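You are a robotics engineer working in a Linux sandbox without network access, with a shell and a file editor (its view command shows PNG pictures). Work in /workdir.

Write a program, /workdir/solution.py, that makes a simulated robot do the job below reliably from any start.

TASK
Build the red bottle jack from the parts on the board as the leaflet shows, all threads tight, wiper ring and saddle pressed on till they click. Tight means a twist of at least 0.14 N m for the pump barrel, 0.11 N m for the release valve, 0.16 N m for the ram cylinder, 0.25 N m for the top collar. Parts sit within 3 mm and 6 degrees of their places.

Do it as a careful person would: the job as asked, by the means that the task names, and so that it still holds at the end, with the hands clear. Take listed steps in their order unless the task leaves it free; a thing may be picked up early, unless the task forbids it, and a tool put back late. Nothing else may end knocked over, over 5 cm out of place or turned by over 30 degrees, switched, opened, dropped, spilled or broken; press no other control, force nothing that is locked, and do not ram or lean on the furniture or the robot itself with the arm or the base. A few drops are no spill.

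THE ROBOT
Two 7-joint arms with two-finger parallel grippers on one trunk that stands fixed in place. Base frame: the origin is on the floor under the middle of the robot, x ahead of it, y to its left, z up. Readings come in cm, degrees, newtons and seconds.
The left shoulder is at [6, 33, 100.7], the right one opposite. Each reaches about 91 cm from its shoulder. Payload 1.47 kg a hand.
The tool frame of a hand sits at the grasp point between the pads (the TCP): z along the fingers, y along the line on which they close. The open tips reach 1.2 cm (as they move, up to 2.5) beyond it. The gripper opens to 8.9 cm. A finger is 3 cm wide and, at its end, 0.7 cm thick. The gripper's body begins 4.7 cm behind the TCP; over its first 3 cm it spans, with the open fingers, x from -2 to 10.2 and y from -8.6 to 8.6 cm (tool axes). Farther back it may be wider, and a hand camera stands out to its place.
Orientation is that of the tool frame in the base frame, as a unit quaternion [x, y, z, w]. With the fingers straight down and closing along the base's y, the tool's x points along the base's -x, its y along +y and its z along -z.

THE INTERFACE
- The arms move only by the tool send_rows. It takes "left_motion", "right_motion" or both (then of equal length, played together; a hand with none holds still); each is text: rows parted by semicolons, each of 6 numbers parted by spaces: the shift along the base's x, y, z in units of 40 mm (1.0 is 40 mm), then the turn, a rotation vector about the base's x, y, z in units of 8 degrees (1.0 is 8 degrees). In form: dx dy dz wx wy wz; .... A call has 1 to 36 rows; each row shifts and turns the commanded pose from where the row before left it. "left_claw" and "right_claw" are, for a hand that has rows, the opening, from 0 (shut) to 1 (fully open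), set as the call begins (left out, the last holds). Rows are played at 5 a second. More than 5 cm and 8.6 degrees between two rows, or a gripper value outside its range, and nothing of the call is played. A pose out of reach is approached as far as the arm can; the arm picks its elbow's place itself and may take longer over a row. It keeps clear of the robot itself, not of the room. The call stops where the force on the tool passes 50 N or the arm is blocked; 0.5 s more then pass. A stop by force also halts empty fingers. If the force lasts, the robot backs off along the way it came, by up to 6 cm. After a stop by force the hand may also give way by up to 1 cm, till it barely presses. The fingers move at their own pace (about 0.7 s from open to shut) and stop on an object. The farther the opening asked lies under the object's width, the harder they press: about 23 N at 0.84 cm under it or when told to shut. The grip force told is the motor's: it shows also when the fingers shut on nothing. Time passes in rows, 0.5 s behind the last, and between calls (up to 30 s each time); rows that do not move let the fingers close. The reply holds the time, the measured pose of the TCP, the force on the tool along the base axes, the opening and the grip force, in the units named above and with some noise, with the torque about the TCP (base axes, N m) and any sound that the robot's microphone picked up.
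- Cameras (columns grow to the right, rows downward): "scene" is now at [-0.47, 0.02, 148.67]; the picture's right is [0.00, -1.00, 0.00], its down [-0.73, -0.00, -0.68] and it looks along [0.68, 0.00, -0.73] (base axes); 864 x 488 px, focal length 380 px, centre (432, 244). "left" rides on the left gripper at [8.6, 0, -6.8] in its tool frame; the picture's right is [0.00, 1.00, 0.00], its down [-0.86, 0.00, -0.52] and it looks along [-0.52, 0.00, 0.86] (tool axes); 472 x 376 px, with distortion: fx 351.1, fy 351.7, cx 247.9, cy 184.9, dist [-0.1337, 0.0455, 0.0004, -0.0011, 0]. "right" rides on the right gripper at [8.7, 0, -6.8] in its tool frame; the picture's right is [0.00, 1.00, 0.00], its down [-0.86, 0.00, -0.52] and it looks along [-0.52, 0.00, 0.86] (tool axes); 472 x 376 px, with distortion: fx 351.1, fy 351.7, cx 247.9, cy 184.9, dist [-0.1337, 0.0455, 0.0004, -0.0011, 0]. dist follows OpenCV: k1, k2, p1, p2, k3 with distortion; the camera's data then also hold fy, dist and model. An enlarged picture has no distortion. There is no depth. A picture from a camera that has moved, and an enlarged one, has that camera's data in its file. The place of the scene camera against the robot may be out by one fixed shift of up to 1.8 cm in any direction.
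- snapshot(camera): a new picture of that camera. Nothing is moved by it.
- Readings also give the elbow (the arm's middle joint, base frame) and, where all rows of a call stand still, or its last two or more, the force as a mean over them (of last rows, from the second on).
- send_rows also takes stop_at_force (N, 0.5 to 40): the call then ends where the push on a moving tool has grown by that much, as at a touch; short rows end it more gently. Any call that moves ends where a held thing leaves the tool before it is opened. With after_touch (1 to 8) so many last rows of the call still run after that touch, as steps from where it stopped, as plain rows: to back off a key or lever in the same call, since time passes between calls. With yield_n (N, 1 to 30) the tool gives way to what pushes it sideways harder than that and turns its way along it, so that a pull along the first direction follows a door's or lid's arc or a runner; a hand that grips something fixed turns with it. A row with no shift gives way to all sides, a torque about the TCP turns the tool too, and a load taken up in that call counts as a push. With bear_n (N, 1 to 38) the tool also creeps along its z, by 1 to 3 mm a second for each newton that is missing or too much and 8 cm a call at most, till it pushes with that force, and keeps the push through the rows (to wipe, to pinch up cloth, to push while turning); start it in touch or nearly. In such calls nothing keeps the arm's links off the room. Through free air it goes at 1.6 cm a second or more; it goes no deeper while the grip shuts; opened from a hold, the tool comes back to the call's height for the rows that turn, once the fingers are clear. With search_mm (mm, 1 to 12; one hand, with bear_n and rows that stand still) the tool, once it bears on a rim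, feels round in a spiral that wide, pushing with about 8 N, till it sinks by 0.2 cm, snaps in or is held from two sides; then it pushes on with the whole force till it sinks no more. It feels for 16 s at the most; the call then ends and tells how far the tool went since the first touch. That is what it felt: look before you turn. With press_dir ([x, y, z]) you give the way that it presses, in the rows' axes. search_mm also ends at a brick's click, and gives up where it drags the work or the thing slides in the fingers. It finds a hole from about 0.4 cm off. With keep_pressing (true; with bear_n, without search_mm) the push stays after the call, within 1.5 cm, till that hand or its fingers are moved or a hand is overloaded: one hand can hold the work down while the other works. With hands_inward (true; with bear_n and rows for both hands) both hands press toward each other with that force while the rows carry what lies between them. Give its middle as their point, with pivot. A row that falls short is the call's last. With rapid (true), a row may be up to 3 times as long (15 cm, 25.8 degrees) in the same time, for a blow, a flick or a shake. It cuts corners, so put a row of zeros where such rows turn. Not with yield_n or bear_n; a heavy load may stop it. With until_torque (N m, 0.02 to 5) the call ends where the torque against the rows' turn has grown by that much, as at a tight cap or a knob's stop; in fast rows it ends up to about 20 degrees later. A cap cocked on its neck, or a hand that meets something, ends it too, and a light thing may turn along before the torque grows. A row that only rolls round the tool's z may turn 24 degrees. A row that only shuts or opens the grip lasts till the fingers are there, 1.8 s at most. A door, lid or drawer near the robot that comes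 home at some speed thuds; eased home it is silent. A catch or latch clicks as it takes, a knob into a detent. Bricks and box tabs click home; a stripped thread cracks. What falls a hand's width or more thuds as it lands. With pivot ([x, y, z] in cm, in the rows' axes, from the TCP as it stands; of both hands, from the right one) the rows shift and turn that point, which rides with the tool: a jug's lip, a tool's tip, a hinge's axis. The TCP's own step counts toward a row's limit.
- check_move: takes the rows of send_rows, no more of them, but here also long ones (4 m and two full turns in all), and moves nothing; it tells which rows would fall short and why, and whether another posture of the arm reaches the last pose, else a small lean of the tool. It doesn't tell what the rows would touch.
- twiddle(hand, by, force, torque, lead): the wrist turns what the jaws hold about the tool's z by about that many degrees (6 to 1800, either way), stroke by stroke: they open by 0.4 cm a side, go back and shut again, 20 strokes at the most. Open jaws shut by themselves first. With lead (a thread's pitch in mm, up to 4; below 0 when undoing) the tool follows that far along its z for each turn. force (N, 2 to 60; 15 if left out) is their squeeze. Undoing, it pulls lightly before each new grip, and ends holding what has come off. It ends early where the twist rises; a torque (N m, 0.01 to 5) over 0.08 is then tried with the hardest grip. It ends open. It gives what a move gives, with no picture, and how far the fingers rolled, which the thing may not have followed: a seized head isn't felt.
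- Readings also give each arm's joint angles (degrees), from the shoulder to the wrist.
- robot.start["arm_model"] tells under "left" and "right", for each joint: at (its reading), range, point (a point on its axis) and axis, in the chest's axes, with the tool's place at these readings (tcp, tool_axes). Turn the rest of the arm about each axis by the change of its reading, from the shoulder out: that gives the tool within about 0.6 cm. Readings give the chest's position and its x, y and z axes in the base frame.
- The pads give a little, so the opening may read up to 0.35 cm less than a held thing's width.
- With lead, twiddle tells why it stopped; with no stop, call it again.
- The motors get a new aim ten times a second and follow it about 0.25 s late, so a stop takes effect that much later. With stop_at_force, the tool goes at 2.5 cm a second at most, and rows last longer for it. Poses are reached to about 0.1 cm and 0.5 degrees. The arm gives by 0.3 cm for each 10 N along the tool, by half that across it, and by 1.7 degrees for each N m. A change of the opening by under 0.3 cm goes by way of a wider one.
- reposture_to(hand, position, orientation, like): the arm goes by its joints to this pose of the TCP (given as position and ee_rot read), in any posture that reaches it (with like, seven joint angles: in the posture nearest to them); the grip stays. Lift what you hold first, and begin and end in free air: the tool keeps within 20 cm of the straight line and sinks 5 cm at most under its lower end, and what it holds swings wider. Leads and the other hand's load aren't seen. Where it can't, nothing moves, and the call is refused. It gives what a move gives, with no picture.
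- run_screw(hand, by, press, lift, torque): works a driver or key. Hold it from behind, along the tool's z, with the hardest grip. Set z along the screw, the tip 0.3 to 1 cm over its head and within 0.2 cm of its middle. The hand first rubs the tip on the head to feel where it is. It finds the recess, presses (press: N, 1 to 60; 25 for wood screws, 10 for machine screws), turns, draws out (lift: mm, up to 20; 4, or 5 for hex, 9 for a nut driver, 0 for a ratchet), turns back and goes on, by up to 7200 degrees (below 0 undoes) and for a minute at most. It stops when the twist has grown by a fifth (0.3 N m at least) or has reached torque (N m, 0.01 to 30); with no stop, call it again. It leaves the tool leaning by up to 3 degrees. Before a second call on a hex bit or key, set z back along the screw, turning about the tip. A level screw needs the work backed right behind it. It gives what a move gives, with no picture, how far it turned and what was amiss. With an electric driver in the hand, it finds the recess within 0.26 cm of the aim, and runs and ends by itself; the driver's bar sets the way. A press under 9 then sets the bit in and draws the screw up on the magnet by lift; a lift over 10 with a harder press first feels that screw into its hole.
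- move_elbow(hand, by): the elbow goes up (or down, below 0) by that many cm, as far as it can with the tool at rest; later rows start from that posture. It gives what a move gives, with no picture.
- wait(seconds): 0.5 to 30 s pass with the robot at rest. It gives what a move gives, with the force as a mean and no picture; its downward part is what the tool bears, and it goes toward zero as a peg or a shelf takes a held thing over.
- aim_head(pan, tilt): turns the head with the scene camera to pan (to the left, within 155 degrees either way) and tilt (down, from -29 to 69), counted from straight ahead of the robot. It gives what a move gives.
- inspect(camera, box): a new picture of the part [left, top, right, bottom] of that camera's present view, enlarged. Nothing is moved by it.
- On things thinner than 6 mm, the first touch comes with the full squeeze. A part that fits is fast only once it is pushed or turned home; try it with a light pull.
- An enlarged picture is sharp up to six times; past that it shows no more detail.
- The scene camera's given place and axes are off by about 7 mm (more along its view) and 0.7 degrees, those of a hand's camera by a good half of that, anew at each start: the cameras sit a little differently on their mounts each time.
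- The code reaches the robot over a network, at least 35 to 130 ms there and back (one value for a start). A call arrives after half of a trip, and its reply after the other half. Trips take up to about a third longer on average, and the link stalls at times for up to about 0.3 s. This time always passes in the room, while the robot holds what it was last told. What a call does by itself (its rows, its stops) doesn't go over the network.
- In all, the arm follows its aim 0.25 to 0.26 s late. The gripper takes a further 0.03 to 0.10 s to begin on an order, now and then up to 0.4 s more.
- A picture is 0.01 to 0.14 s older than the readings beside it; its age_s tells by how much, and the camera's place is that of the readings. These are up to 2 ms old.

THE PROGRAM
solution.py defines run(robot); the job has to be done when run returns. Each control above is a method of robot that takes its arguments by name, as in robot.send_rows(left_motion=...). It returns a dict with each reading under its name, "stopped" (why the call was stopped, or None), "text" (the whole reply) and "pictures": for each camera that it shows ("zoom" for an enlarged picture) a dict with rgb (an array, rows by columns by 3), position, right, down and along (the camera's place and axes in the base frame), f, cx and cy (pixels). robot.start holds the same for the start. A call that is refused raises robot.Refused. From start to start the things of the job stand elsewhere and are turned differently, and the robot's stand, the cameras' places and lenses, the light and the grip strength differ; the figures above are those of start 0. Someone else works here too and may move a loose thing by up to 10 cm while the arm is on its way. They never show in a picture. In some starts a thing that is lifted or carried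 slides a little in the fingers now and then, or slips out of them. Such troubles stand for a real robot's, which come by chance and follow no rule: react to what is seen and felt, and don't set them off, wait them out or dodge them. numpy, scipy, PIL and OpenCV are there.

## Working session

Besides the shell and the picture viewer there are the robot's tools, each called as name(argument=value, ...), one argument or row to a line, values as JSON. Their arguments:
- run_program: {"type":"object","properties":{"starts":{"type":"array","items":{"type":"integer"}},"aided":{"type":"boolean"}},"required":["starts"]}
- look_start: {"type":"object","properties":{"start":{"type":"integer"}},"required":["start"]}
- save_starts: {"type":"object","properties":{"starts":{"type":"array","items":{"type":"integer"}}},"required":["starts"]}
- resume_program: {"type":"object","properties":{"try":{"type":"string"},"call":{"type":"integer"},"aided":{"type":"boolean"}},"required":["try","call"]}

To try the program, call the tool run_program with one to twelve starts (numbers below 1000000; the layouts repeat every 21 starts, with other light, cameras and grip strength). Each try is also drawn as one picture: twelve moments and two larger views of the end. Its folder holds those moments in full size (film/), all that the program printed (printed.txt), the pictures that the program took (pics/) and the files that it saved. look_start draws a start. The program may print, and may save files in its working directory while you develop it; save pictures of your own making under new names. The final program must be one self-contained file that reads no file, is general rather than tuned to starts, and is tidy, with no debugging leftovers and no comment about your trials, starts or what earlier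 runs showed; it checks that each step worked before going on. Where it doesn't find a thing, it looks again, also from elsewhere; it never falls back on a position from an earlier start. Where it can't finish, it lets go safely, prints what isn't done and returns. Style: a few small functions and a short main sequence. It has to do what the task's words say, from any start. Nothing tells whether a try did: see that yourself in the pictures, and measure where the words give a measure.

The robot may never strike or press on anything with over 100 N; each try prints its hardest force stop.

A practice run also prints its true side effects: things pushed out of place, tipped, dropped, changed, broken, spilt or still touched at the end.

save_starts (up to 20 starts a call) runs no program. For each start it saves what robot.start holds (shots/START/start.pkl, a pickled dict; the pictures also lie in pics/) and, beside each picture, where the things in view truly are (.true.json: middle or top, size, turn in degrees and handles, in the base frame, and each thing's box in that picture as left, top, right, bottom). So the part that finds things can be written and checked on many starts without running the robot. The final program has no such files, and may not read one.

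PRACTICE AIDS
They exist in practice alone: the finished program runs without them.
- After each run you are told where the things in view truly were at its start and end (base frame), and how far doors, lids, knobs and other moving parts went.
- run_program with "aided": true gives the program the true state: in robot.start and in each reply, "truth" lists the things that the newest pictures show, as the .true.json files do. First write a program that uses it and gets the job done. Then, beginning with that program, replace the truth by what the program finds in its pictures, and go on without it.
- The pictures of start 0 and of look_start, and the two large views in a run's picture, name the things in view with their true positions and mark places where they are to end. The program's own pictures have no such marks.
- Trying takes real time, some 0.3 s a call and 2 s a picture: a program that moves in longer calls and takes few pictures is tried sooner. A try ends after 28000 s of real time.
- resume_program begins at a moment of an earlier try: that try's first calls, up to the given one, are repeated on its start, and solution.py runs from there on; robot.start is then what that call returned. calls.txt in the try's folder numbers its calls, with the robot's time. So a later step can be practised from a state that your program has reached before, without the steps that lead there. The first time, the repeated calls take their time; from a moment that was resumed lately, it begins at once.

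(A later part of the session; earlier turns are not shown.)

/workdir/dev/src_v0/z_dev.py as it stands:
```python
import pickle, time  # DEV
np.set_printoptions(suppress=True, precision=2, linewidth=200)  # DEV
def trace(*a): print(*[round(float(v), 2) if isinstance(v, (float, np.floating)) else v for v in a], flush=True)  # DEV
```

```bash
cd /workdir/dev && cat src/g_site.py src/h_plan.py
```

```text
# ---------------------------------------------------------------- the workplace

class Site:
    """The robot at the bench, and all that it has seen there."""

    def __init__(self, robot):
        self.robot = robot
        self.arms = [Arm(robot, 'left'), Arm(robot, 'right')]
        self.from_robot = self.base = np.eye(4)
        self.mounts, self.board_colours = {}, {}
        self.finders = {camera: View(camera, picture) for camera, picture in robot.start['pictures'].items()}
        self.lenses = {arm.name: inverse(arm.pose) @ self.finders[arm.name].given for arm in self.arms}
        self.leaflet, self.poses, self.fitted, self.shunned = [], {}, [], []
        self.clutter = np.full((2, 2, 2), 9.0)

    def seat(self, part, height):
        """A part's pose over its seat. A wing that is put in like this ends up along the base when it is tight."""
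        return self.base @ shift(0, part.y, height) @ turn(z=86)

    def at_seat(self, part, pose):
        offset = (pose - self.seat(part, part.heights.entry))[:3, 3]
        return length(offset[:2]) < 0.3 and offset[2] < 0.05 and angle_between(pose[:3, 2], UP) < 5

    def solids(self, without=None):
        parts = [solid for part, pose in self.poses.items() if part is not without for solid in part.solids(pose)]
        return [BENCH_TOP, BOARD, *VICE, *self.leaflet, *HOLDERS, *[solid.at(self.base) for solid in BASE], *parts]

    def clearance(self, centres, radii, arm, without):
        """The free room round spheres that ride with an arm. Loose clutter may be brushed."""
        solids = self.solids(without) + [BACK_OF_BENCH] + self.other(arm).solids()
        room = np.empty(centres.shape[:-1])
        for chosen, far in ((radii < 1.2, 3.0), (radii >= 1.2, 9.0)):
            room[:, chosen] = distance(solids, centres[:, chosen], far)
        cells = np.moveaxis((centres - FIELD[0]) / CELL, -1, 0)
        loose = ndimage.map_coordinates(self.clutter, cells, order=0, cval=9.0) - radii
        return np.minimum(room - radii, np.maximum(loose, 0.2 + 0.2 * loose))

    def other(self, arm):
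        return self.arms[arm is self.arms[0]]

    def snapshot(self, camera):
        return self.view(camera, self.robot.snapshot(camera=camera))

    def view(self, camera, reply):
        view = View(camera, *reply['pictures'].values())
        view.pose = self.from_robot @ view.given @ self.mounts.get(camera, np.eye(4))
        view.blockers = [solid for arm in self.arms for solid in arm.solids() if solid.distance(view.eye) > 1]
        view.board_colour = self.board_colours.get(camera)
        return view

    def close_ups(self, points, cameras=('scene', 'left', 'right'), margin=1.5):
        """Enlarged pictures of some points, by each camera that has them in view."""
        for arm in self.arms:
            self.finders[arm.name].pose = arm.pose @ self.lenses[arm.name]
        views = []
        for finder in map(self.finders.get, cameras):
            pixels, size = finder.pixels(points), finder.rgb.shape[1::-1]
            border = margin * finder.focal[0] / length(points.mean(0) - finder.eye) + 8
            box = np.clip([pixels.min(0) - border, pixels.max(0) + border], 0, size).astype(int)
            if finder.shows(points).mean() > 0.1:
                views.append(self.view(finder.camera, self.robot.inspect(camera=finder.camera, box=box.ravel().tolist())))
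        return views

    def map_clutter(self, views):
        """Note how far each point is from the unknown things that lie round the board."""
        heights = relief(views)
        known = distance([solid for solid in self.solids() if solid is not BENCH_TOP], GROUND + heights[..., None] * UP) < 0.9
        known |= (BOARD.distance(GROUND.reshape(-1, 3)).reshape(heights.shape) < 0.5) | (GROUND[..., 0] < BENCH_EDGE + 1)
        heights = ndimage.grey_erosion(np.where(known, BENCH, heights), 3)
        filled = (heights[..., None] > np.arange(*FIELD[:, 2], CELL)) & (heights[..., None] > BENCH + 0.3)
        self.clutter = CELL * (ndimage.distance_transform_edt(~filled) - ndimage.distance_transform_edt(filled))
        self.heights = heights  # DEV


# ---------------------------------------------------------------- planning

PLAY = 0.9
SPIN = 15
SPINS = turn(z=np.arange(0, 360, SPIN))
DETOUR = 3.0
Move = namedtuple('Move', 'cost part arm grip start goal final')


@cache
def grips(part):
    """Ways to hold a part, as tool poses in its frame, and a cost for how little of it the pads then hold."""
    tip, middle, half = tip_reach(part.width), part.handle.pose[2, 3], part.handle.half[2]
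    on_pad = np.array([(0, 0.25), (-0.65, 0.25), (0.65, 0.25), (-1.25, 0.25), (1.25, 0.25), (1.25, 0.6), (1.25, 1.3)])
    depths = [depth for depth in (0.35, 0.55, 0.8, 1.2, 1.8, 2.6, 4, 6) if 0.25 * half < depth < 2 * half]
    side, pitch, spot, depth = grid((-1, 1), np.r_[0:60:10, 60:181:15], range(len(on_pad)), depths)
    poses = shift(0, 0, middle + half - depth) @ turn(y=side * pitch) @ FINGERS_DOWN
    poses = poses @ shift(-side * on_pad[spot, 0], 0, on_pad[spot, 1] - tip)
    heights = middle + np.linspace(-half, half, 41)
    x, _, z = np.moveaxis(carry(inverse(poses), heights[:, None] * UP), -1, 0)
    pressed = ramp(np.minimum(1.5 - np.abs(x), 2 - np.abs(z - tip + 2)), 0, 0.4)
    held = 2 * half * pressed.mean(1)
    balls = hand_balls(part.width)
    room = distance(part.pieces, carry(poses, balls[:, :3]), 6.0) - balls[:, 3] + np.where(balls[:, 2] > -6, 0.02, -0.4)
    good = (held > 0.25) & (room.min(1) > 0)
    return poses[good], (0.8 / (held + 1e-9) + 0.1 * np.abs(on_pad[spot, 0]))[good]


def tightness(site, arm, poses, balls, without=None):
    """For each tool pose, the room that the arm wants over the room that it has: at 1 it gets tight."""
    wrist, elbow = arm.posture(poses)[:2]
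    forearm = np.linspace(wrist, elbow, 6, axis=1)
    radii = np.r_[balls[:, 3], [5.5] * 6]
    wanted = np.r_[0.15 + 0.045 * length(balls[:, [0, 2]] - [0, 2.5]), [2.0] * 6]
    room = site.clearance(np.hstack([carry(poses, balls[:, :3]), forearm]), radii, arm, without)
    return (wanted / np.maximum(room, 1e-3)).max(1)


def awkwardness(site, arm, part, poses, lift=3.0):
    """The cost of holding a part with the tool at each pose and lifting it; infinite where that can't be done."""
    lean = angle_between(poses[..., :3, 2], -UP)
    cost = np.where(lean < 105, (lean / 65) ** 2, np.inf)
    for height in (0, lift):
        cost[cost < np.inf] += arm.strain(raised(poses[cost < np.inf], height)) / 2
    tight = tightness(site, arm, poses[cost < np.inf], hand_balls(part.width, PLAY), part)
    cost[cost < np.inf] += np.where(tight < 2.5, tight ** 2 + tight, np.inf)
    for failed in site.shunned:
        cost += 3 * (np.abs((poses - failed) * [1, 1, 1, 0.15]).max((-1, -2)) < 0.45)
    return cost


def best_strokes(part, cost):
    """From a grip's cost at each spin: the cost of the best stroke through each, and how far it goes on and back."""
    on, back = (np.maximum.accumulate([np.roll(cost, way * step, -1) for step in range(15)]) for way in (1, -1))
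    spans = [(a, b) for a in range(2, 15) for b in range(15 - a) if part.round or (a + b) * SPIN == 180]
    total = np.array([1.5 * np.maximum(on[a], back[b]) + 13 / (a + b) + 3 / a - 1.2 for a, b in spans])
    return total.min(0), SPIN * np.array(spans)[total.argmin(0)]


class Station:
    """A place for a part: for each arm and grip, the cost of holding it there and its pose with the best spin."""

    def __init__(self, site, part, pose, seat=False, wanted=True):
        self.site, self.part, self.seat = site, part, seat
        tools, loose = grips(part)
        poses = pose @ SPINS
        if part.reversible and abs(pose[2, 2]) < 0.7:
            poses = np.vstack([poses, part.reversed(poses)])
        lift = part.heights.clear + 0.6 - pose[2, 3] if seat else 3.0
        costs = np.full((len(site.arms), len(tools), len(poses)), np.inf)
        for arm, cost, chosen in zip(site.arms, costs, np.broadcast_to(wanted, costs.shape[:2])):
            cost[chosen] = awkwardness(site, arm, part, poses @ tools[chosen, None], lift)
        if seat and part.twist:
            costs = best_strokes(part, costs)[0]
        if not part.round:
            costs[..., np.arange(0, 360, SPIN) % 180 > 0] = np.inf
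        lever = np.abs(carry(tools, [UP])[:, 0, 2] - part.height / 2) * length(pose[:2, 2])
        self.cost, self.poses = costs.min(-1) + loose / 2 + (lever / 2.5) ** 2, poses[costs.argmin(-1)]

    def move_to(self, goal):
        total = self.cost + goal.cost
        arm, grip = np.unravel_index(total.argmin(), total.shape)
        return Move(total[arm, grip], self.part, self.site.arms[arm], grips(self.part)[0][grip],
                    self.poses[arm, grip], goal.poses[arm, grip], goal.seat)


def rests(site, part):
    """Poses in which the part could be put down on free spots of the board, to be gripped anew."""
    others = site.solids(part)
    around = [solid for solid in others if solid not in (BOARD, BENCH_TOP)]
    x, y = grid(np.arange(-10, 3.5), np.arange(-25, 26))
    for turned in [np.eye(4), *turn(z=np.arange(0, 180 if part.reversible else 360, 45)) @ turn(y=90)]:
        turned = turned @ shift(0, 0, -part.height / 2)
        poses = shift(x, y, -carry(turned, part.skin)[:, 2].min()) @ turned
        skin = carry(poses, part.skin)
        room = np.minimum(distance(around, skin, 5.0), 1.5 - (np.abs(BOARD.local(skin)) - BOARD.half)[..., :2].max(-1)).min(1)
        for area in (y < -12, abs(y) <= 12, y > 12):
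            if (room * area).max() > 1.6:
                yield poses[np.argmax(room * area)]


def way_to_seat(site, part):
    """The cheapest way to bring a part to its seat, with up to two new grips, as (-cost, its first move)."""
    pose = site.poses[part]
    if site.at_seat(part, pose):
        start = seat = Station(site, part, pose, seat=True)
    else:
        start = Station(site, part, pose)
        seat = Station(site, part, site.seat(part, part.heights.seated if part.twist else part.heights.free), seat=True)
    direct = start.move_to(seat)
    options = [(-direct.cost, direct)]
    if direct.cost > start.cost.min() + seat.cost.min() + DETOUR + 1:
        wanted = (start.cost < np.inf) | (seat.cost < np.inf)
        stations = [Station(site, part, rest, wanted=wanted) for rest in rests(site, part)]
        last = [DETOUR + station.move_to(seat).cost for station in stations]
        for station, at_once in zip(stations, last):
            move = start.move_to(station)
            later = min(DETOUR + station.move_to(other).cost + cost for other, cost in zip(stations, last))
            options.append((-move.cost - min(at_once, later), move))
    way_to_seat.last = start.cost.min(), seat.cost.min(), direct.cost  # DEV
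    return best(options)


def plan(site, part):
    """The next move toward fitting a part; where another loose part is in the way, that is first set aside."""
    options = [way_to_seat(site, part)]
    plan.last = way_to_seat.last  # DEV
    busy = np.array([part.middle(site.poses[part]), site.seat(part, 0)[:3, 3]])
    for other, pose in site.poses.items():
        if options[0][0] < -16 and other not in (part, *site.fitted) and length(busy - pose[:3, 3]).min() < 16:
            cleared = copy.copy(site)
            cleared.poses = {kept: site.poses[kept] for kept in site.poses if kept is not other}
            score, start = way_to_seat(cleared, part)[0], Station(site, other, pose)
            for rest in rests(site, other):
                if rest[2, 2] > 0.9 and length(busy - rest[:3, 3]).min() > 13:
                    move = start.move_to(Station(site, other, rest))
                    options.append((score - move.cost - DETOUR, move))
    score, move = best(options)
    if score == -np.inf:
        raise Trouble(f'there is no room to take the {part.name} and fit it')
    return move


def route(site, arm, goal, opening, load=None):
    """Poses from here to the goal: up as far as is needed, across, and down. load: points of a held part."""
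    balls = hand_balls(round(min(opening, arm.opening), 1), round(abs(opening - arm.opening), 1))
    options = []
    for height in max(arm.pose[2, 3], goal[2, 3]) + np.array([-40, -15, -8, -3, 0, 2, 4, 7, 11, 16, 22]):
        first, last = (raised(pose, max(0, height - pose[2, 3])) for pose in (arm.pose, goal))
        poses = arm.within_reach(arm.path([arm.pose, first, last, goal]))
        poses[0], poses[-1] = arm.pose, goal
        risk = tightness(site, arm, poses, balls + [0, 0, 0, 1]).clip(max=50)
        if load is not None:
            risk += (0.7 / site.clearance(carry(poses, load), np.zeros(len(load)), arm, None).min(1).clip(0.014))
        options.append((-(risk - 0.3).clip(0).sum() - arm.strain(poses).clip(max=20).mean() - 0.04 * len(poses), poses))
    if best(options)[0] < -12: trace('  ROUTE', best(options)[0])  # DEV
    return best(options)[1]
```

```bash
cd /workdir/dev && cat src/j_work.py src/z_dev.py devtools.py main_mech.py
```

```text
# ---------------------------------------------------------------- handling the parts

DOWNWARD = [0, 0, -1]


def travel(site, arm, goal, opening=None):
    load = carry(arm.held, arm.part.skin) if arm.part else None
    poses = route(site, arm, goal, opening or arm.opening, load)
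    if not arm.can_follow(poses):
        raise Trouble(f'the {arm.name} arm finds no way to its goal')
    arm.follow(poses, opening)


def park(site, arm):
    travel(site, arm, arm.parking_pose(np.zeros(3)))
    arm.rest(opening=OPEN)


def clear_of(part, pose):
    """The tool pose, drawn up between its own pads till they are above the part."""
    away = unit(UP - pose[2, 1] * pose[:3, 1])
    depth = (carry(part.pose, part.skin) @ away).max() - (carry(pose, hand_balls(part.width)[:8, :3]) @ away).min()
    return shift(*away * (depth + 1.2)) @ pose


def take(site, part, move):
    arm, tip = move.arm, (0, 0, tip_reach(part.width))
    travel(site, arm, clear_of(part, move.start @ move.grip), part.width + PLAY)
    arm.rest()
    views = site.close_ups(carry(part.pose, part.skin))
    pose, share = fit(part.pieces, move.start, views, site.solids(part), (0.4, 0.3, 0.2, 0.1, 0.1), part.spacing, LEVEL)
    note('take', part, pose, views, share, (pose - move.start)[:3, 3])  # DEV
    if share < 0.2 or length(part.middle(pose) - part.middle(part.pose)) > 0.4:
        raise Trouble(f'the {part.name} is no longer where it was')
    goal = shift(*part.middle(pose) - part.middle(part.pose)) @ move.start @ move.grip
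    arm.settle(clear_of(part, goal), tip, 0.1)
    if arm.feel(goal, 5, 0.3):
        raise Trouble(f'the fingers met something beside the {part.name}')
    arm.settle(goal, tip)
    arm.rest(opening=0)
    trace('  shut', arm.opening, arm.force)  # DEV
    arm.part, arm.held, part.pose = part, inverse(move.grip), None
    check_grip(arm)


def check_grip(arm):
    if abs(arm.opening - arm.part.width + 0.1) > 0.35:
        raise Trouble(f'the {arm.part.name} is not in the fingers as it should be')


def let_go(arm):
    part, arm.part = arm.part, None
    part.pose = arm.pose @ arm.held
    arm.rest(2, opening=part.width + PLAY)
    arm.go(clear_of(part, arm.pose), step=1.5)


def measure_grip(site, arm):
    """See how the part sits between the pads: it may have slid or swung."""
    check_grip(arm)
    part, tool = arm.part, arm.pose
    freedom = np.array([np.r_[tool[:3, 0], 0, 0, 0], np.r_[tool[:3, 2], 0, 0, 0], np.r_[0, 0, 0, tool[:3, 1]]])
    views = site.close_ups(carry(tool @ arm.held, part.skin))
    pose, share = fit(part.pieces, tool @ arm.held, views, site.solids(), (0.5, 0.4, 0.3, 0.2, 0.1, 0.1), part.spacing, freedom)
    slid, slid_share = fit(part.pieces, tool @ arm.held, views, site.solids(), (0.3, 0.2, 0.1, 0.1), part.spacing, freedom[:2])
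    trace('  shares', share, slid_share)  # DEV
    if slid_share > share - 0.06:
        pose = slid
    change = inverse(tool) @ pose  # DEV
    note('held', part, pose, views, share, (change - arm.held)[:3, 3], rotation_vector(change @ inverse(arm.held))[1])  # DEV
    arm.held = inverse(tool) @ pose


def foot_height(arm):
    return (arm.pose @ arm.held)[2, 3]


def insert(site, arm, spin):
    part, heights = arm.part, arm.part.heights

    def tool_at(height):
        return site.seat(part, height) @ spin @ inverse(arm.held)

    travel(site, arm, tool_at(heights.clear + 1.2))
    arm.rest()
    measure_grip(site, arm)
    for height in sorted({heights.clear, heights.entry}, reverse=True):
        touched = arm.feel(tool_at(height + 0.3), 4, 0.3) or arm.settle(tool_at(height + 0.3), arm.held[:3, 3], 0.05)
        touched = touched or arm.feel(tool_at(height - 0.5), 3, 0.1)
        trace('  entered', touched, (arm.pose @ arm.held)[:3, 3], arm.force)  # DEV
        if foot_height(arm) > height - 0.1:
            arm.rest(10, bear_n=6, press_dir=DOWNWARD, search_mm=3)
            trace('  searched', (arm.pose @ arm.held)[:3, 3], arm.force, extra(arm.reply))  # DEV
    touched = arm.feel(tool_at(heights.free), 6, 0.25)
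    trace('  lowered', touched, (arm.pose @ arm.held)[:3, 3], arm.force, true(site, part))  # DEV
    if touched and not part.twist and not part.clicks:
        arm.rest(10, bear_n=8, press_dir=DOWNWARD)
        trace('  pushed', (arm.pose @ arm.held)[:3, 3], arm.force, true(site, part))  # DEV


def twist(arm, centre):
    """The torque with which the work resists a clockwise turn about an upright axis."""
    return arm.reading('torque')[2] + np.cross(arm.pose[:3, 3] - centre, arm.force)[2] / 100


def swung(pose, centre, angle, step):
    return shift(*centre) @ turn(z=np.linspace(0, angle, 2 + int(abs(angle) / step))) @ shift(*-centre) @ pose


def screw(site, arm):
    part = arm.part
    centre = site.seat(part, 0)[:3, 3]
    start = shift(*(centre - (arm.pose @ arm.held)[:3, 3])[:2]) @ arm.pose
    lowest = raised(shift(*centre) @ SPINS @ shift(*-centre) @ start, part.heights.seated - foot_height(arm))
    angle = stroke_costs(awkwardness(site, arm, part, lowest, 0.5).clip(max=20))[1][0] if part.round else 180
    for count in range(int(2500 / angle)):
        stopped = arm.send(arm.rows(swung(arm.pose, centre, -angle, 8)), bear_n=6, press_dir=DOWNWARD, until_torque=part.twist)
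        trace('  stroke', count, angle, bool(stopped), (arm.pose @ arm.held)[:3, 3], arm.opening, arm.force, twist(arm, centre), true(site, part) if count % 2 == 0 else '')  # DEV
        if stopped:
            for k in range(5):  # DEV
                arm.send(np.vstack([arm.rows(swung(arm.pose, centre, -3 * (k > 0), 2)), np.zeros((5, 6))]))  # DEV
                trace('   more', heading(arm.pose[:3, 1]), arm.force, arm.reading('torque')[2], twist(arm, centre), true(site, part))  # DEV
                if twist(arm, centre) > 2 * part.twist: break  # DEV
            if twist(arm, centre) > part.twist:
                return
        start = raised(start, arm.pose[2, 3] - start[2, 3])
        arm.rest(opening=part.width + PLAY)
        lift = 0.3 if part.round else 2.2
        arm.send(arm.rows(np.vstack([[arm.pose], [raised(arm.pose, lift)], swung(raised(arm.pose, lift), centre, heading((start @ inverse(arm.pose))[:3, 0]) % 360, 8)])))
        arm.settle(raised(start, lift), within=0.1)
        arm.settle(start)
        arm.rest(opening=0)
    raise Trouble(f'the {part.name} does not get tight')


def press(arm):
    for force in (8, 14, 20, 27, 35):
        arm.rest(8, bear_n=force, press_dir=DOWNWARD)
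        trace('  press', force, foot_height(arm), arm.force, extra(arm.reply))  # DEV
        if 'click' in arm.reply['text']:
            return


def fit_part(site, part):
    for _ in range(4):
        locate(site, part)
        move, final = plan(site, part)
        arm = move.arm
        trace(part.name, arm.name, 'pitch', np.degrees(np.arctan2(-move.grip[0, 2], -move.grip[2, 2])), move.cost, final, 't', DEV['t'])  # DEV
        take(site, part, move)
        arm.go(raised(arm.pose, 2.6), step=1.0)
        if final:
            insert(site, arm, inverse(site.seat(part, part.heights.free)) @ move.goal)
            if part.twist:
                screw(site, arm)
            if part.clicks:
                press(arm)
        else:
            travel(site, arm, raised(move.goal @ move.grip, 1.5))
            arm.rest()
            measure_grip(site, arm)
            arm.go(raised(move.goal @ inverse(arm.held), 0.6), step=1.0)
            arm.feel(raised(move.goal @ inverse(arm.held), -0.3), 2.5, 0.08)
        let_go(arm)
        park(site, arm)
        trace('  end', true(site, part))  # DEV
        if final:
            part.pose = site.seat(part, part.heights.seated) @ turn(z=heading(part.pose[:3, 0]))
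            locate(site, part)
            return


def locate(site, part):
    views = site.close_ups(carry(part.pose, part.skin))
    score, pose = refine(part, part.pose, views, site.solids(part))
    note('locate', part, pose, views, score, pose[2, 3])  # DEV
    if score > 0.5:
        part.pose = pose


exec(open('/workdir/dev/devtools.py').read())  # DEV
import pickle, time, os, re, sys, traceback
np.set_printoptions(suppress=True, precision=2, linewidth=200)
BASES={0:(57,4),5:(57,4),1:(62,-1),17:(62,-1),2:(62,9),7:(62,9),3:(67,-11),4:(67,-11),16:(67,-11),6:(67,-1),8:(62,-6),9:(67,4),12:(67,4),19:(67,4),10:(62,4),13:(62,4),15:(62,4),11:(57,-1),14:(62,-11),20:(67,9),18:(48.08,53.74)}
def true_board(s): return shift(*BASES[s%21],87.4)@turn(z=45*(s%21==18))
INRUN='_start' in os.path.basename(os.getcwd())
DEV={'truth':{},'calls':0,'n':0,'site':None,'t':0}
def fmt(a): return ' '.join(re.sub(r'\s+',' ',str(round(float(v),2) if isinstance(v,(float,np.floating)) else v)) for v in a)
def trace(*a):
    if INRUN: open('trace.txt','a').write(fmt(a)+'\n')
    else: print(fmt(a),flush=True)
def extra(r): return [l[:200] for l in r['text'].split('\n') if not l.startswith(('left_','right_','time','chest','head pan','left joints','right joints','stops so far'))]
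class Spy:
    def __init__(s,robot): s.r=robot;s.start=robot.start;s.Refused=robot.Refused
    def __getattr__(s,n):
        def call(**k):
            DEV['calls']+=1;short={a:(f"{v.count(';')+1}r" if a.endswith('motion') else v) for a,v in k.items()}
            try: r=getattr(s.r,n)(**k)
            except s.Refused as e:
                open('log.txt','a').write(f"{DEV['calls']} {n} {short} REFUSED {e}\n");raise
            if 'truth' in r and r.get('pictures'): DEV['truth'].update({t['name']:dict(t,call=DEV['calls']) for t in r['truth']})
            h='left' if 'left_motion' in k or k.get('hand')=='left' else 'right';DEV['t']=r.get('time',DEV['t'])
            more=[r.get(f'{h}_{w}') for w in('position','wrist_force','torque','gripper_width','joint angles')] if f'{h}_position' in r else ''
            open('log.txt','a').write(f"{DEV['calls']} t{DEV['t']} {n} {short} {more} {extra(r) if n not in('inspect','snapshot') else ''}\n")
            if 'sound' in r['text'] or 'heard' in r['text']: trace('  SOUND',DEV['calls'],extra(r))
            return r
        return call
def truth_of(part):
    t=DEV['truth'].get(part.name)
    if not t or t['call']<DEV['calls']-3: return None
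    return carry(DEV['site'].from_robot,[t['centre']])[0],t['tilt'],t['yaw']
def true(site,part):
    if not DEV['truth']: return ''
    site.robot.snapshot(camera='scene');t=truth_of(part)
    if t is None:
        site.robot.snapshot(camera='left');site.robot.snapshot(camera='right');t=truth_of(part)
    return 'TRUE none' if t is None else fmt(['TRUE',t[0]-[0,0,part.height/2],t[1],t[2]])
def overlay(views,pieces,pose,others=(),size=300):
    c=carry(pose,[np.mean([p.pose[:3,3] for p in pieces],0)])[0];zs=[p.pose[2,3]+k*p.half[2] for p in pieces for k in(-1,1)];half=max(np.ptp(zs)/2,*[p.size.max() for p in pieces])*1.1+1.1;c=carry(pose,[[0,0,(max(zs)+min(zs))/2]])[0];out=[]
    for v in views:
        q=v.pixels(c);k=half*v.focal[0]/length(v.eye-c);src=cv2.GaussianBlur(v.rgb,(0,0),.8*k/size) if k>size*.8 else v.rgb
        M=np.array([[2*k/size,0,q[0]-k],[0,2*k/size,q[1]-k]]);im=cv2.warpAffine(src,M,(size,size),flags=cv2.INTER_CUBIC|cv2.WARP_INVERSE_MAP)
        P,_=visible_edges(pieces,pose,v,others,half/14)
        for u in (v.pixels(carry(pose,P))-q+k)*size/2/k: cv2.circle(im,tuple(int(x) for x in (u*8).clip(-1e5,1e5)),7,(0,255,0),-1,cv2.LINE_AA,3)
        out.append(im)
    return out
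def note(tag,part,pose,views,*more):
    DEV['n']+=1;t=truth_of(part)
    trace(f"  #{DEV['n']} {tag}",''.join(v.camera[0] for v in views),*more,'tilt',angle_between(pose[:3,2],UP),*(['ERR',part.middle(pose)-t[0],t[1]] if t else []))
    if INRUN and views:
        os.makedirs('ov',exist_ok=True);site=DEV['site'];out=overlay(views,part.pieces,pose,site.solids(part))
        im=np.hstack((out+[0*out[0]]*3)[:max(3,min(len(out),6))]);cv2.putText(im,f"{DEV['n']} {tag}",(4,14),0,.5,(255,255,0),1)
        cv2.imwrite(f"ov/{DEV['n']:03}_{tag}.jpg",im[...,::-1])
        light=[]
        for v in views:
            d={k:x for k,x in v.__dict__.items() if k not in('tones','colours','unblocked','rgb','blockers')}
            d['jpg']=cv2.imencode('.jpg',v.rgb,[cv2.IMWRITE_JPEG_QUALITY,95])[1];d['blockers']=[b.__dict__ for b in v.blockers];light.append(d)
        pickle.dump(dict(part=part.name,pose=pose,views=light,others=[b.__dict__ for b in site.solids(part)],truth=t,arms=[(a.pose,a.opening,a.held if a.part else None) for a in site.arms],old=site.poses.get(part),base=site.base),open(f"ov/{DEV['n']:03}_{tag}.pkl",'wb'))
def start_number(): return int(os.getcwd().split('_start')[1])
KEEP=('from_robot','base','mounts','board_colours','clutter')
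def save_state(site,k):
    d={a:getattr(site,a) for a in KEEP};d['clutter']=d['clutter'].astype('f2');d['leaflet']=[b.__dict__ for b in site.leaflet];d['poses']=[site.poses.get(p) for p in PARTS]
    if k and os.path.exists('state0.pkl'): d['clutter']=os.path.abspath('state0.pkl')
    pickle.dump(d,open(f'state{k}.pkl','wb'));trace('STATE',k,'call',DEV['calls'],'t',DEV['t'])
def solid_from(d):
    b=Solid.__new__(Solid);b.__dict__.update(d);return b
def load_state(site,f):
    d=pickle.load(open(f,'rb'))
    if isinstance(d['clutter'],str): d['clutter']=pickle.load(open(d['clutter'],'rb'))['clutter']
    for a in KEEP: setattr(site,a,d[a])
    site.clutter=site.clutter.astype('f4');site.leaflet=[solid_from(b) for b in d['leaflet']]
    for p,q in zip(PARTS,d['poses']): site.poses[p]=q
    for a in site.arms: a.from_robot=site.from_robot
def run(robot):
    robot=Spy(robot)
    if not robot.start.get('pictures') or 'arm_model' not in robot.start or len(robot.start['pictures'])<3:
        first=pickle.load(open(f'/workdir/shots/{start_number()%21}/start.pkl','rb'))
        robot.start={**first,**robot.wait(seconds=.5),'pictures':{c:robot.snapshot(camera=c)['pictures'][c] for c in('scene','left','right')}}
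    site=DEV['site']=Site(robot)
    load_state(site,STATE or f'/workdir/dev/data/state{start_number()}.pkl')
    site.finders['scene'].pose=site.from_robot@site.finders['scene'].given
    try:
        for a in site.arms: park(site,a)
        for k,part in list(enumerate(PARTS))[FIRST:LAST]:
            save_state(site,k);fit_part(site,part)
    except Exception:
        trace(traceback.format_exc()[-400:])
```

```bash
cd /workdir/dev; cat off.py; cat survey_prog.py | tail -60
```

```text
import sys,os,glob
for f in sorted(glob.glob('/workdir/dev/src/*.py')): exec(compile(open(f).read(),f,'exec'))
BASES={0:(57,4),5:(57,4),1:(62,-1),17:(62,-1),2:(62,9),7:(62,9),3:(67,-11),4:(67,-11),16:(67,-11),6:(67,-1),8:(62,-6),9:(67,4),12:(67,4),19:(67,4),10:(62,4),13:(62,4),15:(62,4),11:(57,-1),14:(62,-11),20:(67,9),18:(48.08,53.74)}
def true_board(s): return shift(*BASES[s%21],87.4)@turn(z=45*(s%21==18))
def load(s,true=True):
    B,log,TR=pickle.load(open(f'/workdir/dev/data/s{s}.pkl','rb'))
    views=[View(c,p) for c,p in log]
    for v in views:v.pose=inverse(B)@v.given
    f=f'/workdir/dev/data/m{s}.pkl'
    if not os.path.exists(f): pickle.dump(calibrate(views),open(f,'wb'))
    M=pickle.load(open(f,'rb'));T=true_board(s)
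    for v in views:v.pose=inverse(T if true else B)@v.given@M[v.camera]
    C=np.eye(4);C[:3]=np.transpose([[0,1,0],[-.8561,0,-.5168],LENS_AXIS,LENS])
    for v in views:
        if v.camera!='scene': v.blockers=[q.at(inverse(T if true else B)@v.given@inverse(C)) for q in hand_solids(8.89)[:8]]
    P=carry(np.eye(4) if true else inverse(B)@T,np.transpose(grid(np.arange(-12,6,1.5),np.arange(-27,28,1.5),[0.])))
    for cam in M:
        c=np.median(np.vstack([np.log(sample(v.rgb,v.pixels(P[v.shows(P)])).astype('f4')+12) for v in views if v.camera==cam]),0)
        for v in views:
            if v.camera==cam:v.board_colour=c
    truth={n:(carry(inverse(T),[t['centre']])[0],t.get('tilt'),t.get('yaw')) for n,t in TR.items() if 'centre' in t}
    return views,truth,inverse(B)@T
def save(name,rgb): cv2.imwrite(name,np.ascontiguousarray(np.clip(rgb,0,255).astype('u1')[...,::-1]))
def draw(views,items,half,n=7,size=230,others=(),c=None):
    c=carry(items[0][1],[np.mean([p.pose[:3,3] for p in items[0][0]],0)])[0] if c is None else c;out=[]
    for v in views:
        q=v.pixels(c);k=half*v.focal[0]/length(v.eye-c)
        if v.shows(c[None])[0] or len(views)<=n:
            M=np.array([[2*k/size,0,q[0]-k],[0,2*k/size,q[1]-k]]);im=cv2.warpAffine(v.rgb,M,(size,size),flags=cv2.INTER_CUBIC|cv2.WARP_INVERSE_MAP)
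            for (pieces,pose),col in zip(items,itertools.cycle([(0,255,0),(255,0,255),(0,255,255)])):
                P,_=visible_edges(pieces,pose,v,others,half/12)
                for u in (v.pixels(carry(pose,P))-q+k)*size/2/k: cv2.circle(im,tuple(int(x) for x in (u*8).clip(-1e5,1e5)),6,col,-1,cv2.LINE_AA,3)
            out.append(im)
    return np.hstack((out+[np.zeros((size,size,3),'u1')]*n)[:n])
PN={p.name:p for p in PARTS}
if __name__=='__main__':
    for s in map(int,sys.argv[1:]): load(s)
        one, two = true[first[chosen]], true[second[chosen]]
        a = np.einsum('nij,nj->ni', one[:, :3, :3], first_rays[chosen])
        b = np.einsum('nij,nj->ni', two[:, :3, :3], second_rays[chosen])
        between, normal = two[:, :3, 3] - one[:, :3, 3], np.cross(a, b)
        miss = (between * normal).sum(1) / np.hypot(length(np.cross(between, a)), length(np.cross(between, b)))
        depth = (np.cross(between, b) * normal).sum(1) / (length(normal) ** 2 + 1e-12)
        return 350 * miss, one[:, 2, 3] + depth * a[:, 2]

    values = np.zeros(6 * len(cameras))
    for limit in (16, 6, 2, 1):
        miss, height = misses(values)
        good = (np.abs(miss) < limit) & (np.abs(height - 4) < 13)
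        values = optimize.least_squares(lambda v: np.r_[misses(v, good)[0], np.tile(0.05 * v, 60)], values,
                                        loss='cauchy', f_scale=limit / 4).x
    trace('calibration', good.sum(), len(good), misses(values, good)[0].std(), values)  # DEV
    return dict(zip(cameras, mounts(values)))


import pickle, time  # DEV
np.set_printoptions(suppress=True, precision=2, linewidth=200)  # DEV
def trace(*a): print(*[round(float(v), 2) if isinstance(v, (float, np.floating)) else v for v in a], flush=True)  # DEV
SURVEY=((-7,27,-110,0),(8,26,-40,12),(-5,27,10,25),(4,25,80,12),(-8,16,140,0),(6,9,50,20),(-6,8,-20,28),(2,6,-100,8))
def run(robot):
    t0=time.time()
    arms=[Arm(robot,n) for n in('left','right')]
    v=View('scene',robot.start['pictures']['scene']); ahead=v.eye+90*v.pose[:3,2]
    for a in arms:
        a.go(raised(a.pose,max(0,119-a.pose[2,3])),a.parking_pose(ahead))
    v0=View('scene',robot.snapshot(camera='scene')['pictures']['scene'])
    B=find_board(v0); trace(B[:3,3],heading(B[:3,0]),time.time()-t0)
    d=carry(B,[[-2,0,0]])[0]-v0.eye
    robot.aim_head(pan=float(heading(d)),tilt=float(angle_between(d,UP)-90))
    views=[];log=[];TR={}
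    def shot(cam,box=None):
        r=robot.snapshot(camera=cam) if box is None else robot.inspect(camera=cam,box=[int(x) for x in box])
        p=list(r['pictures'].values())[0];log.append((cam,p));TR.update({t['name']:t for t in r.get('truth',[])})
        v=View(cam,p);v.pose=inverse(B)@v.given;views.append(v);return v
    w=shot('scene')
    for y in(22,0,-22):
        q=w.pixels(np.transpose(grid([-18,17],[y-17,y+17],[-1.4,4])));shot('scene',np.r_[q.min(0).clip(0),np.minimum(q.max(0),[864,488])])
    for a in arms:a.from_robot=inverse(B)
    able=[a for a in arms if length(a.shoulder[:2])<84]
    kin=[]
    for side in(1,-1):
        a=max(able,key=lambda a:a.side*side)
        for x,y,roll,least in SURVEY:
            t=np.array([x,y*side,0.]);b=heading(t-a.shoulder)
            for lean in range(least,60,3):
                T=tool_pose(t,carry(turn(z=b),[[0,-lean,0]])[0],b+roll*side)
                dist=38
                while True:
                    G=T@shift(*-(LENS+dist*LENS_AXIS))
                    if G[2,3]>(29 if G[1,3]>19 and G[0,3]>-22 else 21):break
                    dist+=1
                if a.posture(G)[2]<61.5:break
            if not a.can_follow([G]): trace('skip',x,y,roll,lean,a.posture(G)[2:]);continue
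            a.go(G);a.rest(1);shot(a.name)
        a.go(a.parking_pose(np.zeros(3)))
    pass
    pickle.dump((B,log,TR),open('survey.pkl','wb'))
```

```bash
cd /workdir/dev && cat det.py; cat fake.py; cat plantest.py; ls; ls data | head -80; ls ../runs | tail -30; df -h /workdir | tail -1
```

```text
from rank import *
ORDER=['oil tank','top collar','ram','wiper ring','release valve','tank seal','ram cylinder','check valve','saddle','pump plunger','pump barrel']
for s in map(int,sys.argv[1:]):
    views,truth,_=load(s);views=views[1:];G,R,B=pickle.load(open(f'data/g{s}.pkl','rb'));t0=time.time()
    L,q=max((fit(LEAFLET,shift(x,y),views,[],(2,2,1,.5,.3,.2),1,LEVEL) for x in(-4,-1) for y in range(50,61,3)),key=lambda r:r[1])
    line=f'{s:2} L{q*100:.0f} {length((L[:3,3]-truth["jack leaflet"][0])[:2]) if "jack leaflet" in truth else -1:.1f}'
    V=colour_volume(views);fx=VICE+[q.at(L) for q in LEAFLET];pl=resting_places(fx);others=fx+BASE+HOLDERS+[BOARD,BENCH_TOP]
    for n in ORDER:
        p=PN[n];F=sorted(search(p,views,V,pl,others),key=lambda m:-m[0]);c,t,_=truth[n];ok=[length(p.middle(f[1])-c)<.4 and (abs(angle_between(f[1][:3,2],UP)-t)<15 or n in SYM and abs(angle_between(f[1][:3,2],-UP)-t)<15) and (t in(0,180) or same(p,f[1],G[n],1,35)) for f in F]
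        g=lambda L:'%3.0f'%(L[0][0]*100) if L else ' - '
        line+=f'|{"" if ok[0] else "!!"}{n[-4:]} '+g([f for f,o in zip(F,ok) if o])+' '+g([f for f,o in zip(F,ok) if not o])
        others=others+p.solids(G[n])
    print(line,round(time.time()-t0),flush=True)
from off import *
class FakeRobot:
    def __init__(s,n): s.start=pickle.load(open(f'/workdir/shots/{n}/start.pkl','rb'))
def setpose(arm,pose,w=None):
    p=inverse(arm.from_robot)@pose;arm.reply=dict(arm.reply)
    arm.reply[arm.name+'_position']=p[:3,3];arm.reply[arm.name+'_ee_rot']=Rotation.from_matrix(p[:3,:3]).as_quat()
    if w is not None: arm.reply[arm.name+'_gripper_width']=w
def true_poses(s,site):
    G=pickle.load(open(f'/workdir/dev/data/g{s}.pkl','rb'))[0];TR=pickle.load(open(f'/workdir/dev/data/s{s}.pkl','rb'))[2];T=inverse(true_board(s))
    for p in PARTS:
        t=TR[p.name];c=carry(T,[t['centre']])[0];g=G[p.name];tilt=t['tilt']
        if p.reversible and tilt>135: tilt=180-tilt
        site.poses[p]=shift(*c)@turn(*unit(lean_to(g[:3,2]))*tilt)@turn(z=90*(not p.round))@shift(0,0,-p.height/2)
def fake_site(s):
    site=Site(FakeRobot(s));site.from_robot=inverse(true_board(s))
    for a in site.arms: a.from_robot=site.from_robot;setpose(a,a.parking_pose(np.zeros(3)))
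    true_poses(s,site);f=f'/workdir/dev/data/c{s}.pkl'
    if not os.path.exists(f):
        views=load(s)[0][1:]
        q,L=best((fit(LEAFLET,shift(x,y),views,[],(2,2,1,.5,.3,.2),1,LEVEL) for x in(-4,-1) for y in range(50,61,3)))
        site.leaflet=[q.at(L) for q in LEAFLET];site.map_clutter(views);pickle.dump((L,site.heights,site.clutter.astype('f2'),None),open(f,'wb'))
    L,site.heights,c,_=pickle.load(open(f,'rb'));site.clutter=c.astype('f4');site.leaflet=[q.at(L) for q in LEAFLET]
    return site
if __name__=='__main__':
    for s in map(int,sys.argv[1:]): fake_site(s)
from fake import *
AB=dict(zip([p.name for p in PARTS],'chk bar plu rel cyl sea tan ram col wip sad'.split()))
for s in map(int,sys.argv[1:]):
    site=fake_site(s);t0=time.time();line=f'{s:2}'
    for p in PARTS:
        line+=f' |{AB[p.name]}'
        for k in range(5):
            try: m=plan(site,p)
            except Trouble: line+=' XX(%.1f %.1f)'%plan.last[:2];break
            pitch=int(round(np.degrees(np.arctan2(-m.grip[0,2],-m.grip[2,2]))))
            line+=f' {"" if m.part is p else AB[m.part.name].upper()}{m.arm.name[0]}{pitch}:{m.cost:.1f}'+('(%.1f %.1f)'%plan.last[:2] if m.cost>8 else '')
            site.poses[m.part]=m.goal
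            if m.final:break
        site.poses[p]=site.seat(p,p.heights.seated);site.fitted.append(p)
    print(line,round(time.time()-t0),flush=True)
ba0.py
build.sh
col.py
cover.py
crop.py
data
det.py
det1.py
devtools.py
dims.py
elb.py
fake.py
gt.py
lib0.py
lib1.py
main_mech.py
meas.py
mkstate.py
mont.py
off.py
ov.py
ov2.py
plantest.py
rank.py
src
src_v0
st.py
survey_prog.py
t.py
tab.py
c0.pkl
c1.pkl
c10.pkl
c11.pkl
c12.pkl
c13.pkl
c14.pkl
c15.pkl
c16.pkl
c17.pkl
c18.pkl
c19.pkl
c2.pkl
c20.pkl
c3.pkl
c4.pkl
c5.pkl
c6.pkl
c7.pkl
c8.pkl
c9.pkl
g0.pkl
g1.pkl
g10.pkl
g11.pkl
g12.pkl
g13.pkl
g14.pkl
g15.pkl
g16.pkl
g17.pkl
g18.pkl
g19.pkl
g2.pkl
g20.pkl
g3.pkl
g4.pkl
g5.pkl
g6.pkl
g7.pkl
g8.pkl
g9.pkl
m0.pkl
m1.pkl
m10.pkl
m11.pkl
m12.pkl
m13.pkl
m14.pkl
m15.pkl
m16.pkl
m17.pkl
m18.pkl
m19.pkl
m2.pkl
m20.pkl
m3.pkl
m4.pkl
m5.pkl
m6.pkl
m7.pkl
m8.pkl
m9.pkl
s0.pkl
s1.pkl
s10.pkl
s11.pkl
s12.pkl
s13.pkl
s14.pkl
s15.pkl
s16.pkl
s17.pkl
s18.pkl
s19.pkl
s2.pkl
s20.pkl
s3.pkl
s4.pkl
s5.pkl
009_start10
009_start18
009_start6
010_start0
010_start1
010_start10
010_start2
010_start3
010_start4
010_start5
010_start6
010_start7
010_start8
010_start9
011_start11
011_start12
011_start13
011_start14
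011_start15
011_start16
011_start17
011_start18
011_start19
011_start20
012_start11
012_start20
013_start11
013_start20
014_start11
015_start11
/dev/vda        252G  2.9G   79G   4% /
```

```bash
cd /workdir/dev && export OMP_NUM_THREADS=1; (timeout 570 python plantest.py 0 1 2 3 4 5 6 7 8 9 10 > /tmp/p1.txt 2>&1 &) ; timeout 570 python plantest.py 11 12 13 14 15 16 17 18 19 20 > /tmp/p2.txt 2>&1; sleep 3; cat /tmp/p1.txt /tmp/p2.txt
```

```text
 0 |chk l10:2.8 |bar r10:3.3 |plu l0:2.2 |rel l-30:3.1 l10:6.6 |cyl l0:2.4 |sea l-50:4.7 |tan l0:2.0 |ram l-10:2.1 |col r0:4.2 |wip l0:4.5 |sad r-90:5.2 27
 1 |chk r0:2.8 |bar r0:3.3 |plu r0:2.2 |rel l0:3.0 |cyl l-20:3.0 |sea l-50:4.7 |tan l-10:2.1 |ram r-20:2.3 |col r-20:5.2 |wip r-10:4.9 |sad r-10:2.8 16
 2 |chk CYLl0:2.0 r-90:9.6(2.6 1.4) |bar l-10:3.6 |plu l0:2.2 |rel l0:3.0 |cyl l0:2.4 |sea l-50:4.7 |tan l-10:2.1 |ram l-10:2.2 |col l0:3.7 |wip l0:4.5 |sad l-10:2.8 118
 3 |chk r-10:2.8 |bar r0:3.5 |plu r0:2.2 |rel r0:3.2 |cyl l60:4.1 r0:2.5 |sea r-50:4.7 |tan r-20:2.3 |ram r-20:2.3 |col r-20:5.2 |wip r-10:4.9 |sad r-20:2.9 17
 4 |chk r0:2.8 |bar r0:3.5 |plu r-10:2.4 |rel r-20:3.8 |cyl r0:2.5 |sea r-50:4.7 |tan r-30:2.5 |ram r-20:2.3 |col r-20:5.2 |wip r-10:4.9 |sad r-20:2.9 13
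 5 |chk r-90:5.5 |bar r10:3.3 |plu r0:2.2 |rel CYLl0:2.0 l0:3.0 |cyl l0:2.4 |sea l-50:4.7 |tan l0:2.0 |ram l-10:2.1 |col r0:4.2 |wip l0:4.5 |sad l-10:2.8 37
11 |chk l0:2.8 |bar r10:3.3 |plu r-10:2.3 |rel l0:3.0 |cyl r0:2.4 |sea l-50:4.7 |tan l10:2.1 |ram r-10:2.1 |col r0:3.6 |wip r0:4.5 |sad r0:2.8 21
12 |chk l-10:2.8 |bar r-90:11.0(1.4 3.0) |plu r90:2.9 r-75:4.6 |rel l0:3.0 |cyl l-20:3.3 |sea l-50:4.7 |tan l-20:2.2 |ram l-30:2.5 |col l-30:5.6 |wip l-20:5.0 |sad r-75:4.6 40
13 |chk l75:3.4 l-90:5.2 |bar l-10:3.9 |plu r-10:2.3 |rel l-20:3.3 |cyl l0:2.4 |sea l-50:4.7 |tan l60:3.7 |ram l-20:2.3 |col r-20:4.9 |wip l-10:4.9 |sad r-30:3.7 34
14 |chk r-10:2.8 |bar r10:3.4 |plu r0:2.2 |rel r0:3.0 |cyl r0:2.4 |sea l-50:4.7 |tan r-20:2.2 |ram r-10:2.1 |col r0:3.6 |wip r0:4.5 |sad r0:2.8 16
15 |chk l0:2.7 |bar r0:3.3 |plu r-10:2.3 |rel l-20:3.3 |cyl l0:2.4 |sea l-50:4.7 |tan l-10:2.1 |ram l-20:2.3 |col r-20:4.7 |wip l-10:4.9 |sad r-20:2.9 14
16 |chk r0:5.3 |bar r-105:3.1 r40:6.7 |plu r0:2.2 |rel r0:3.2 |cyl r-20:3.3 |sea r-50:4.7 |tan l-30:2.5 |ram r-20:2.3 |col r-20:5.2 |wip r-10:4.9 |sad l-180:9.6(2.8 1.4) r40:4.2 26
17 |chk r0:2.7 |bar r0:3.3 |plu r0:2.2 |rel l0:3.0 |cyl l0:2.6 |sea l-50:4.7 |tan l60:3.7 |ram r-20:2.3 |col r-20:4.3 |wip r-10:4.9 |sad r-10:2.8 14
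18 |chk l0:2.7 |bar l-20:3.3 |plu l0:2.2 |rel l0:3.0 |cyl l0:2.4 |sea l-50:4.7 |tan l60:3.4 |ram l0:2.1 |col l-10:3.6 |wip l0:4.5 |sad l-180:14.7(2.4 1.4) l-75:4.9 24
19 |chk r10:2.8 |bar l-30:4.4 |plu r-10:2.3 |rel l0:3.0 |cyl l-20:3.3 |sea l-50:4.7 |tan l50:3.3 |ram l-30:2.5 |col l-30:5.6 |wip l-20:5.0 |sad l-20:2.9 13
20 |chk r-10:2.9 |bar l-30:4.2 |plu l-10:2.3 |rel CYLl-10:2.1 l0:3.0 |cyl l0:2.6 |sea l-50:4.7 |tan l-10:2.1 |ram l-20:2.3 |col l-30:5.4 |wip l-20:5.0 |sad l-10:2.9 33
```

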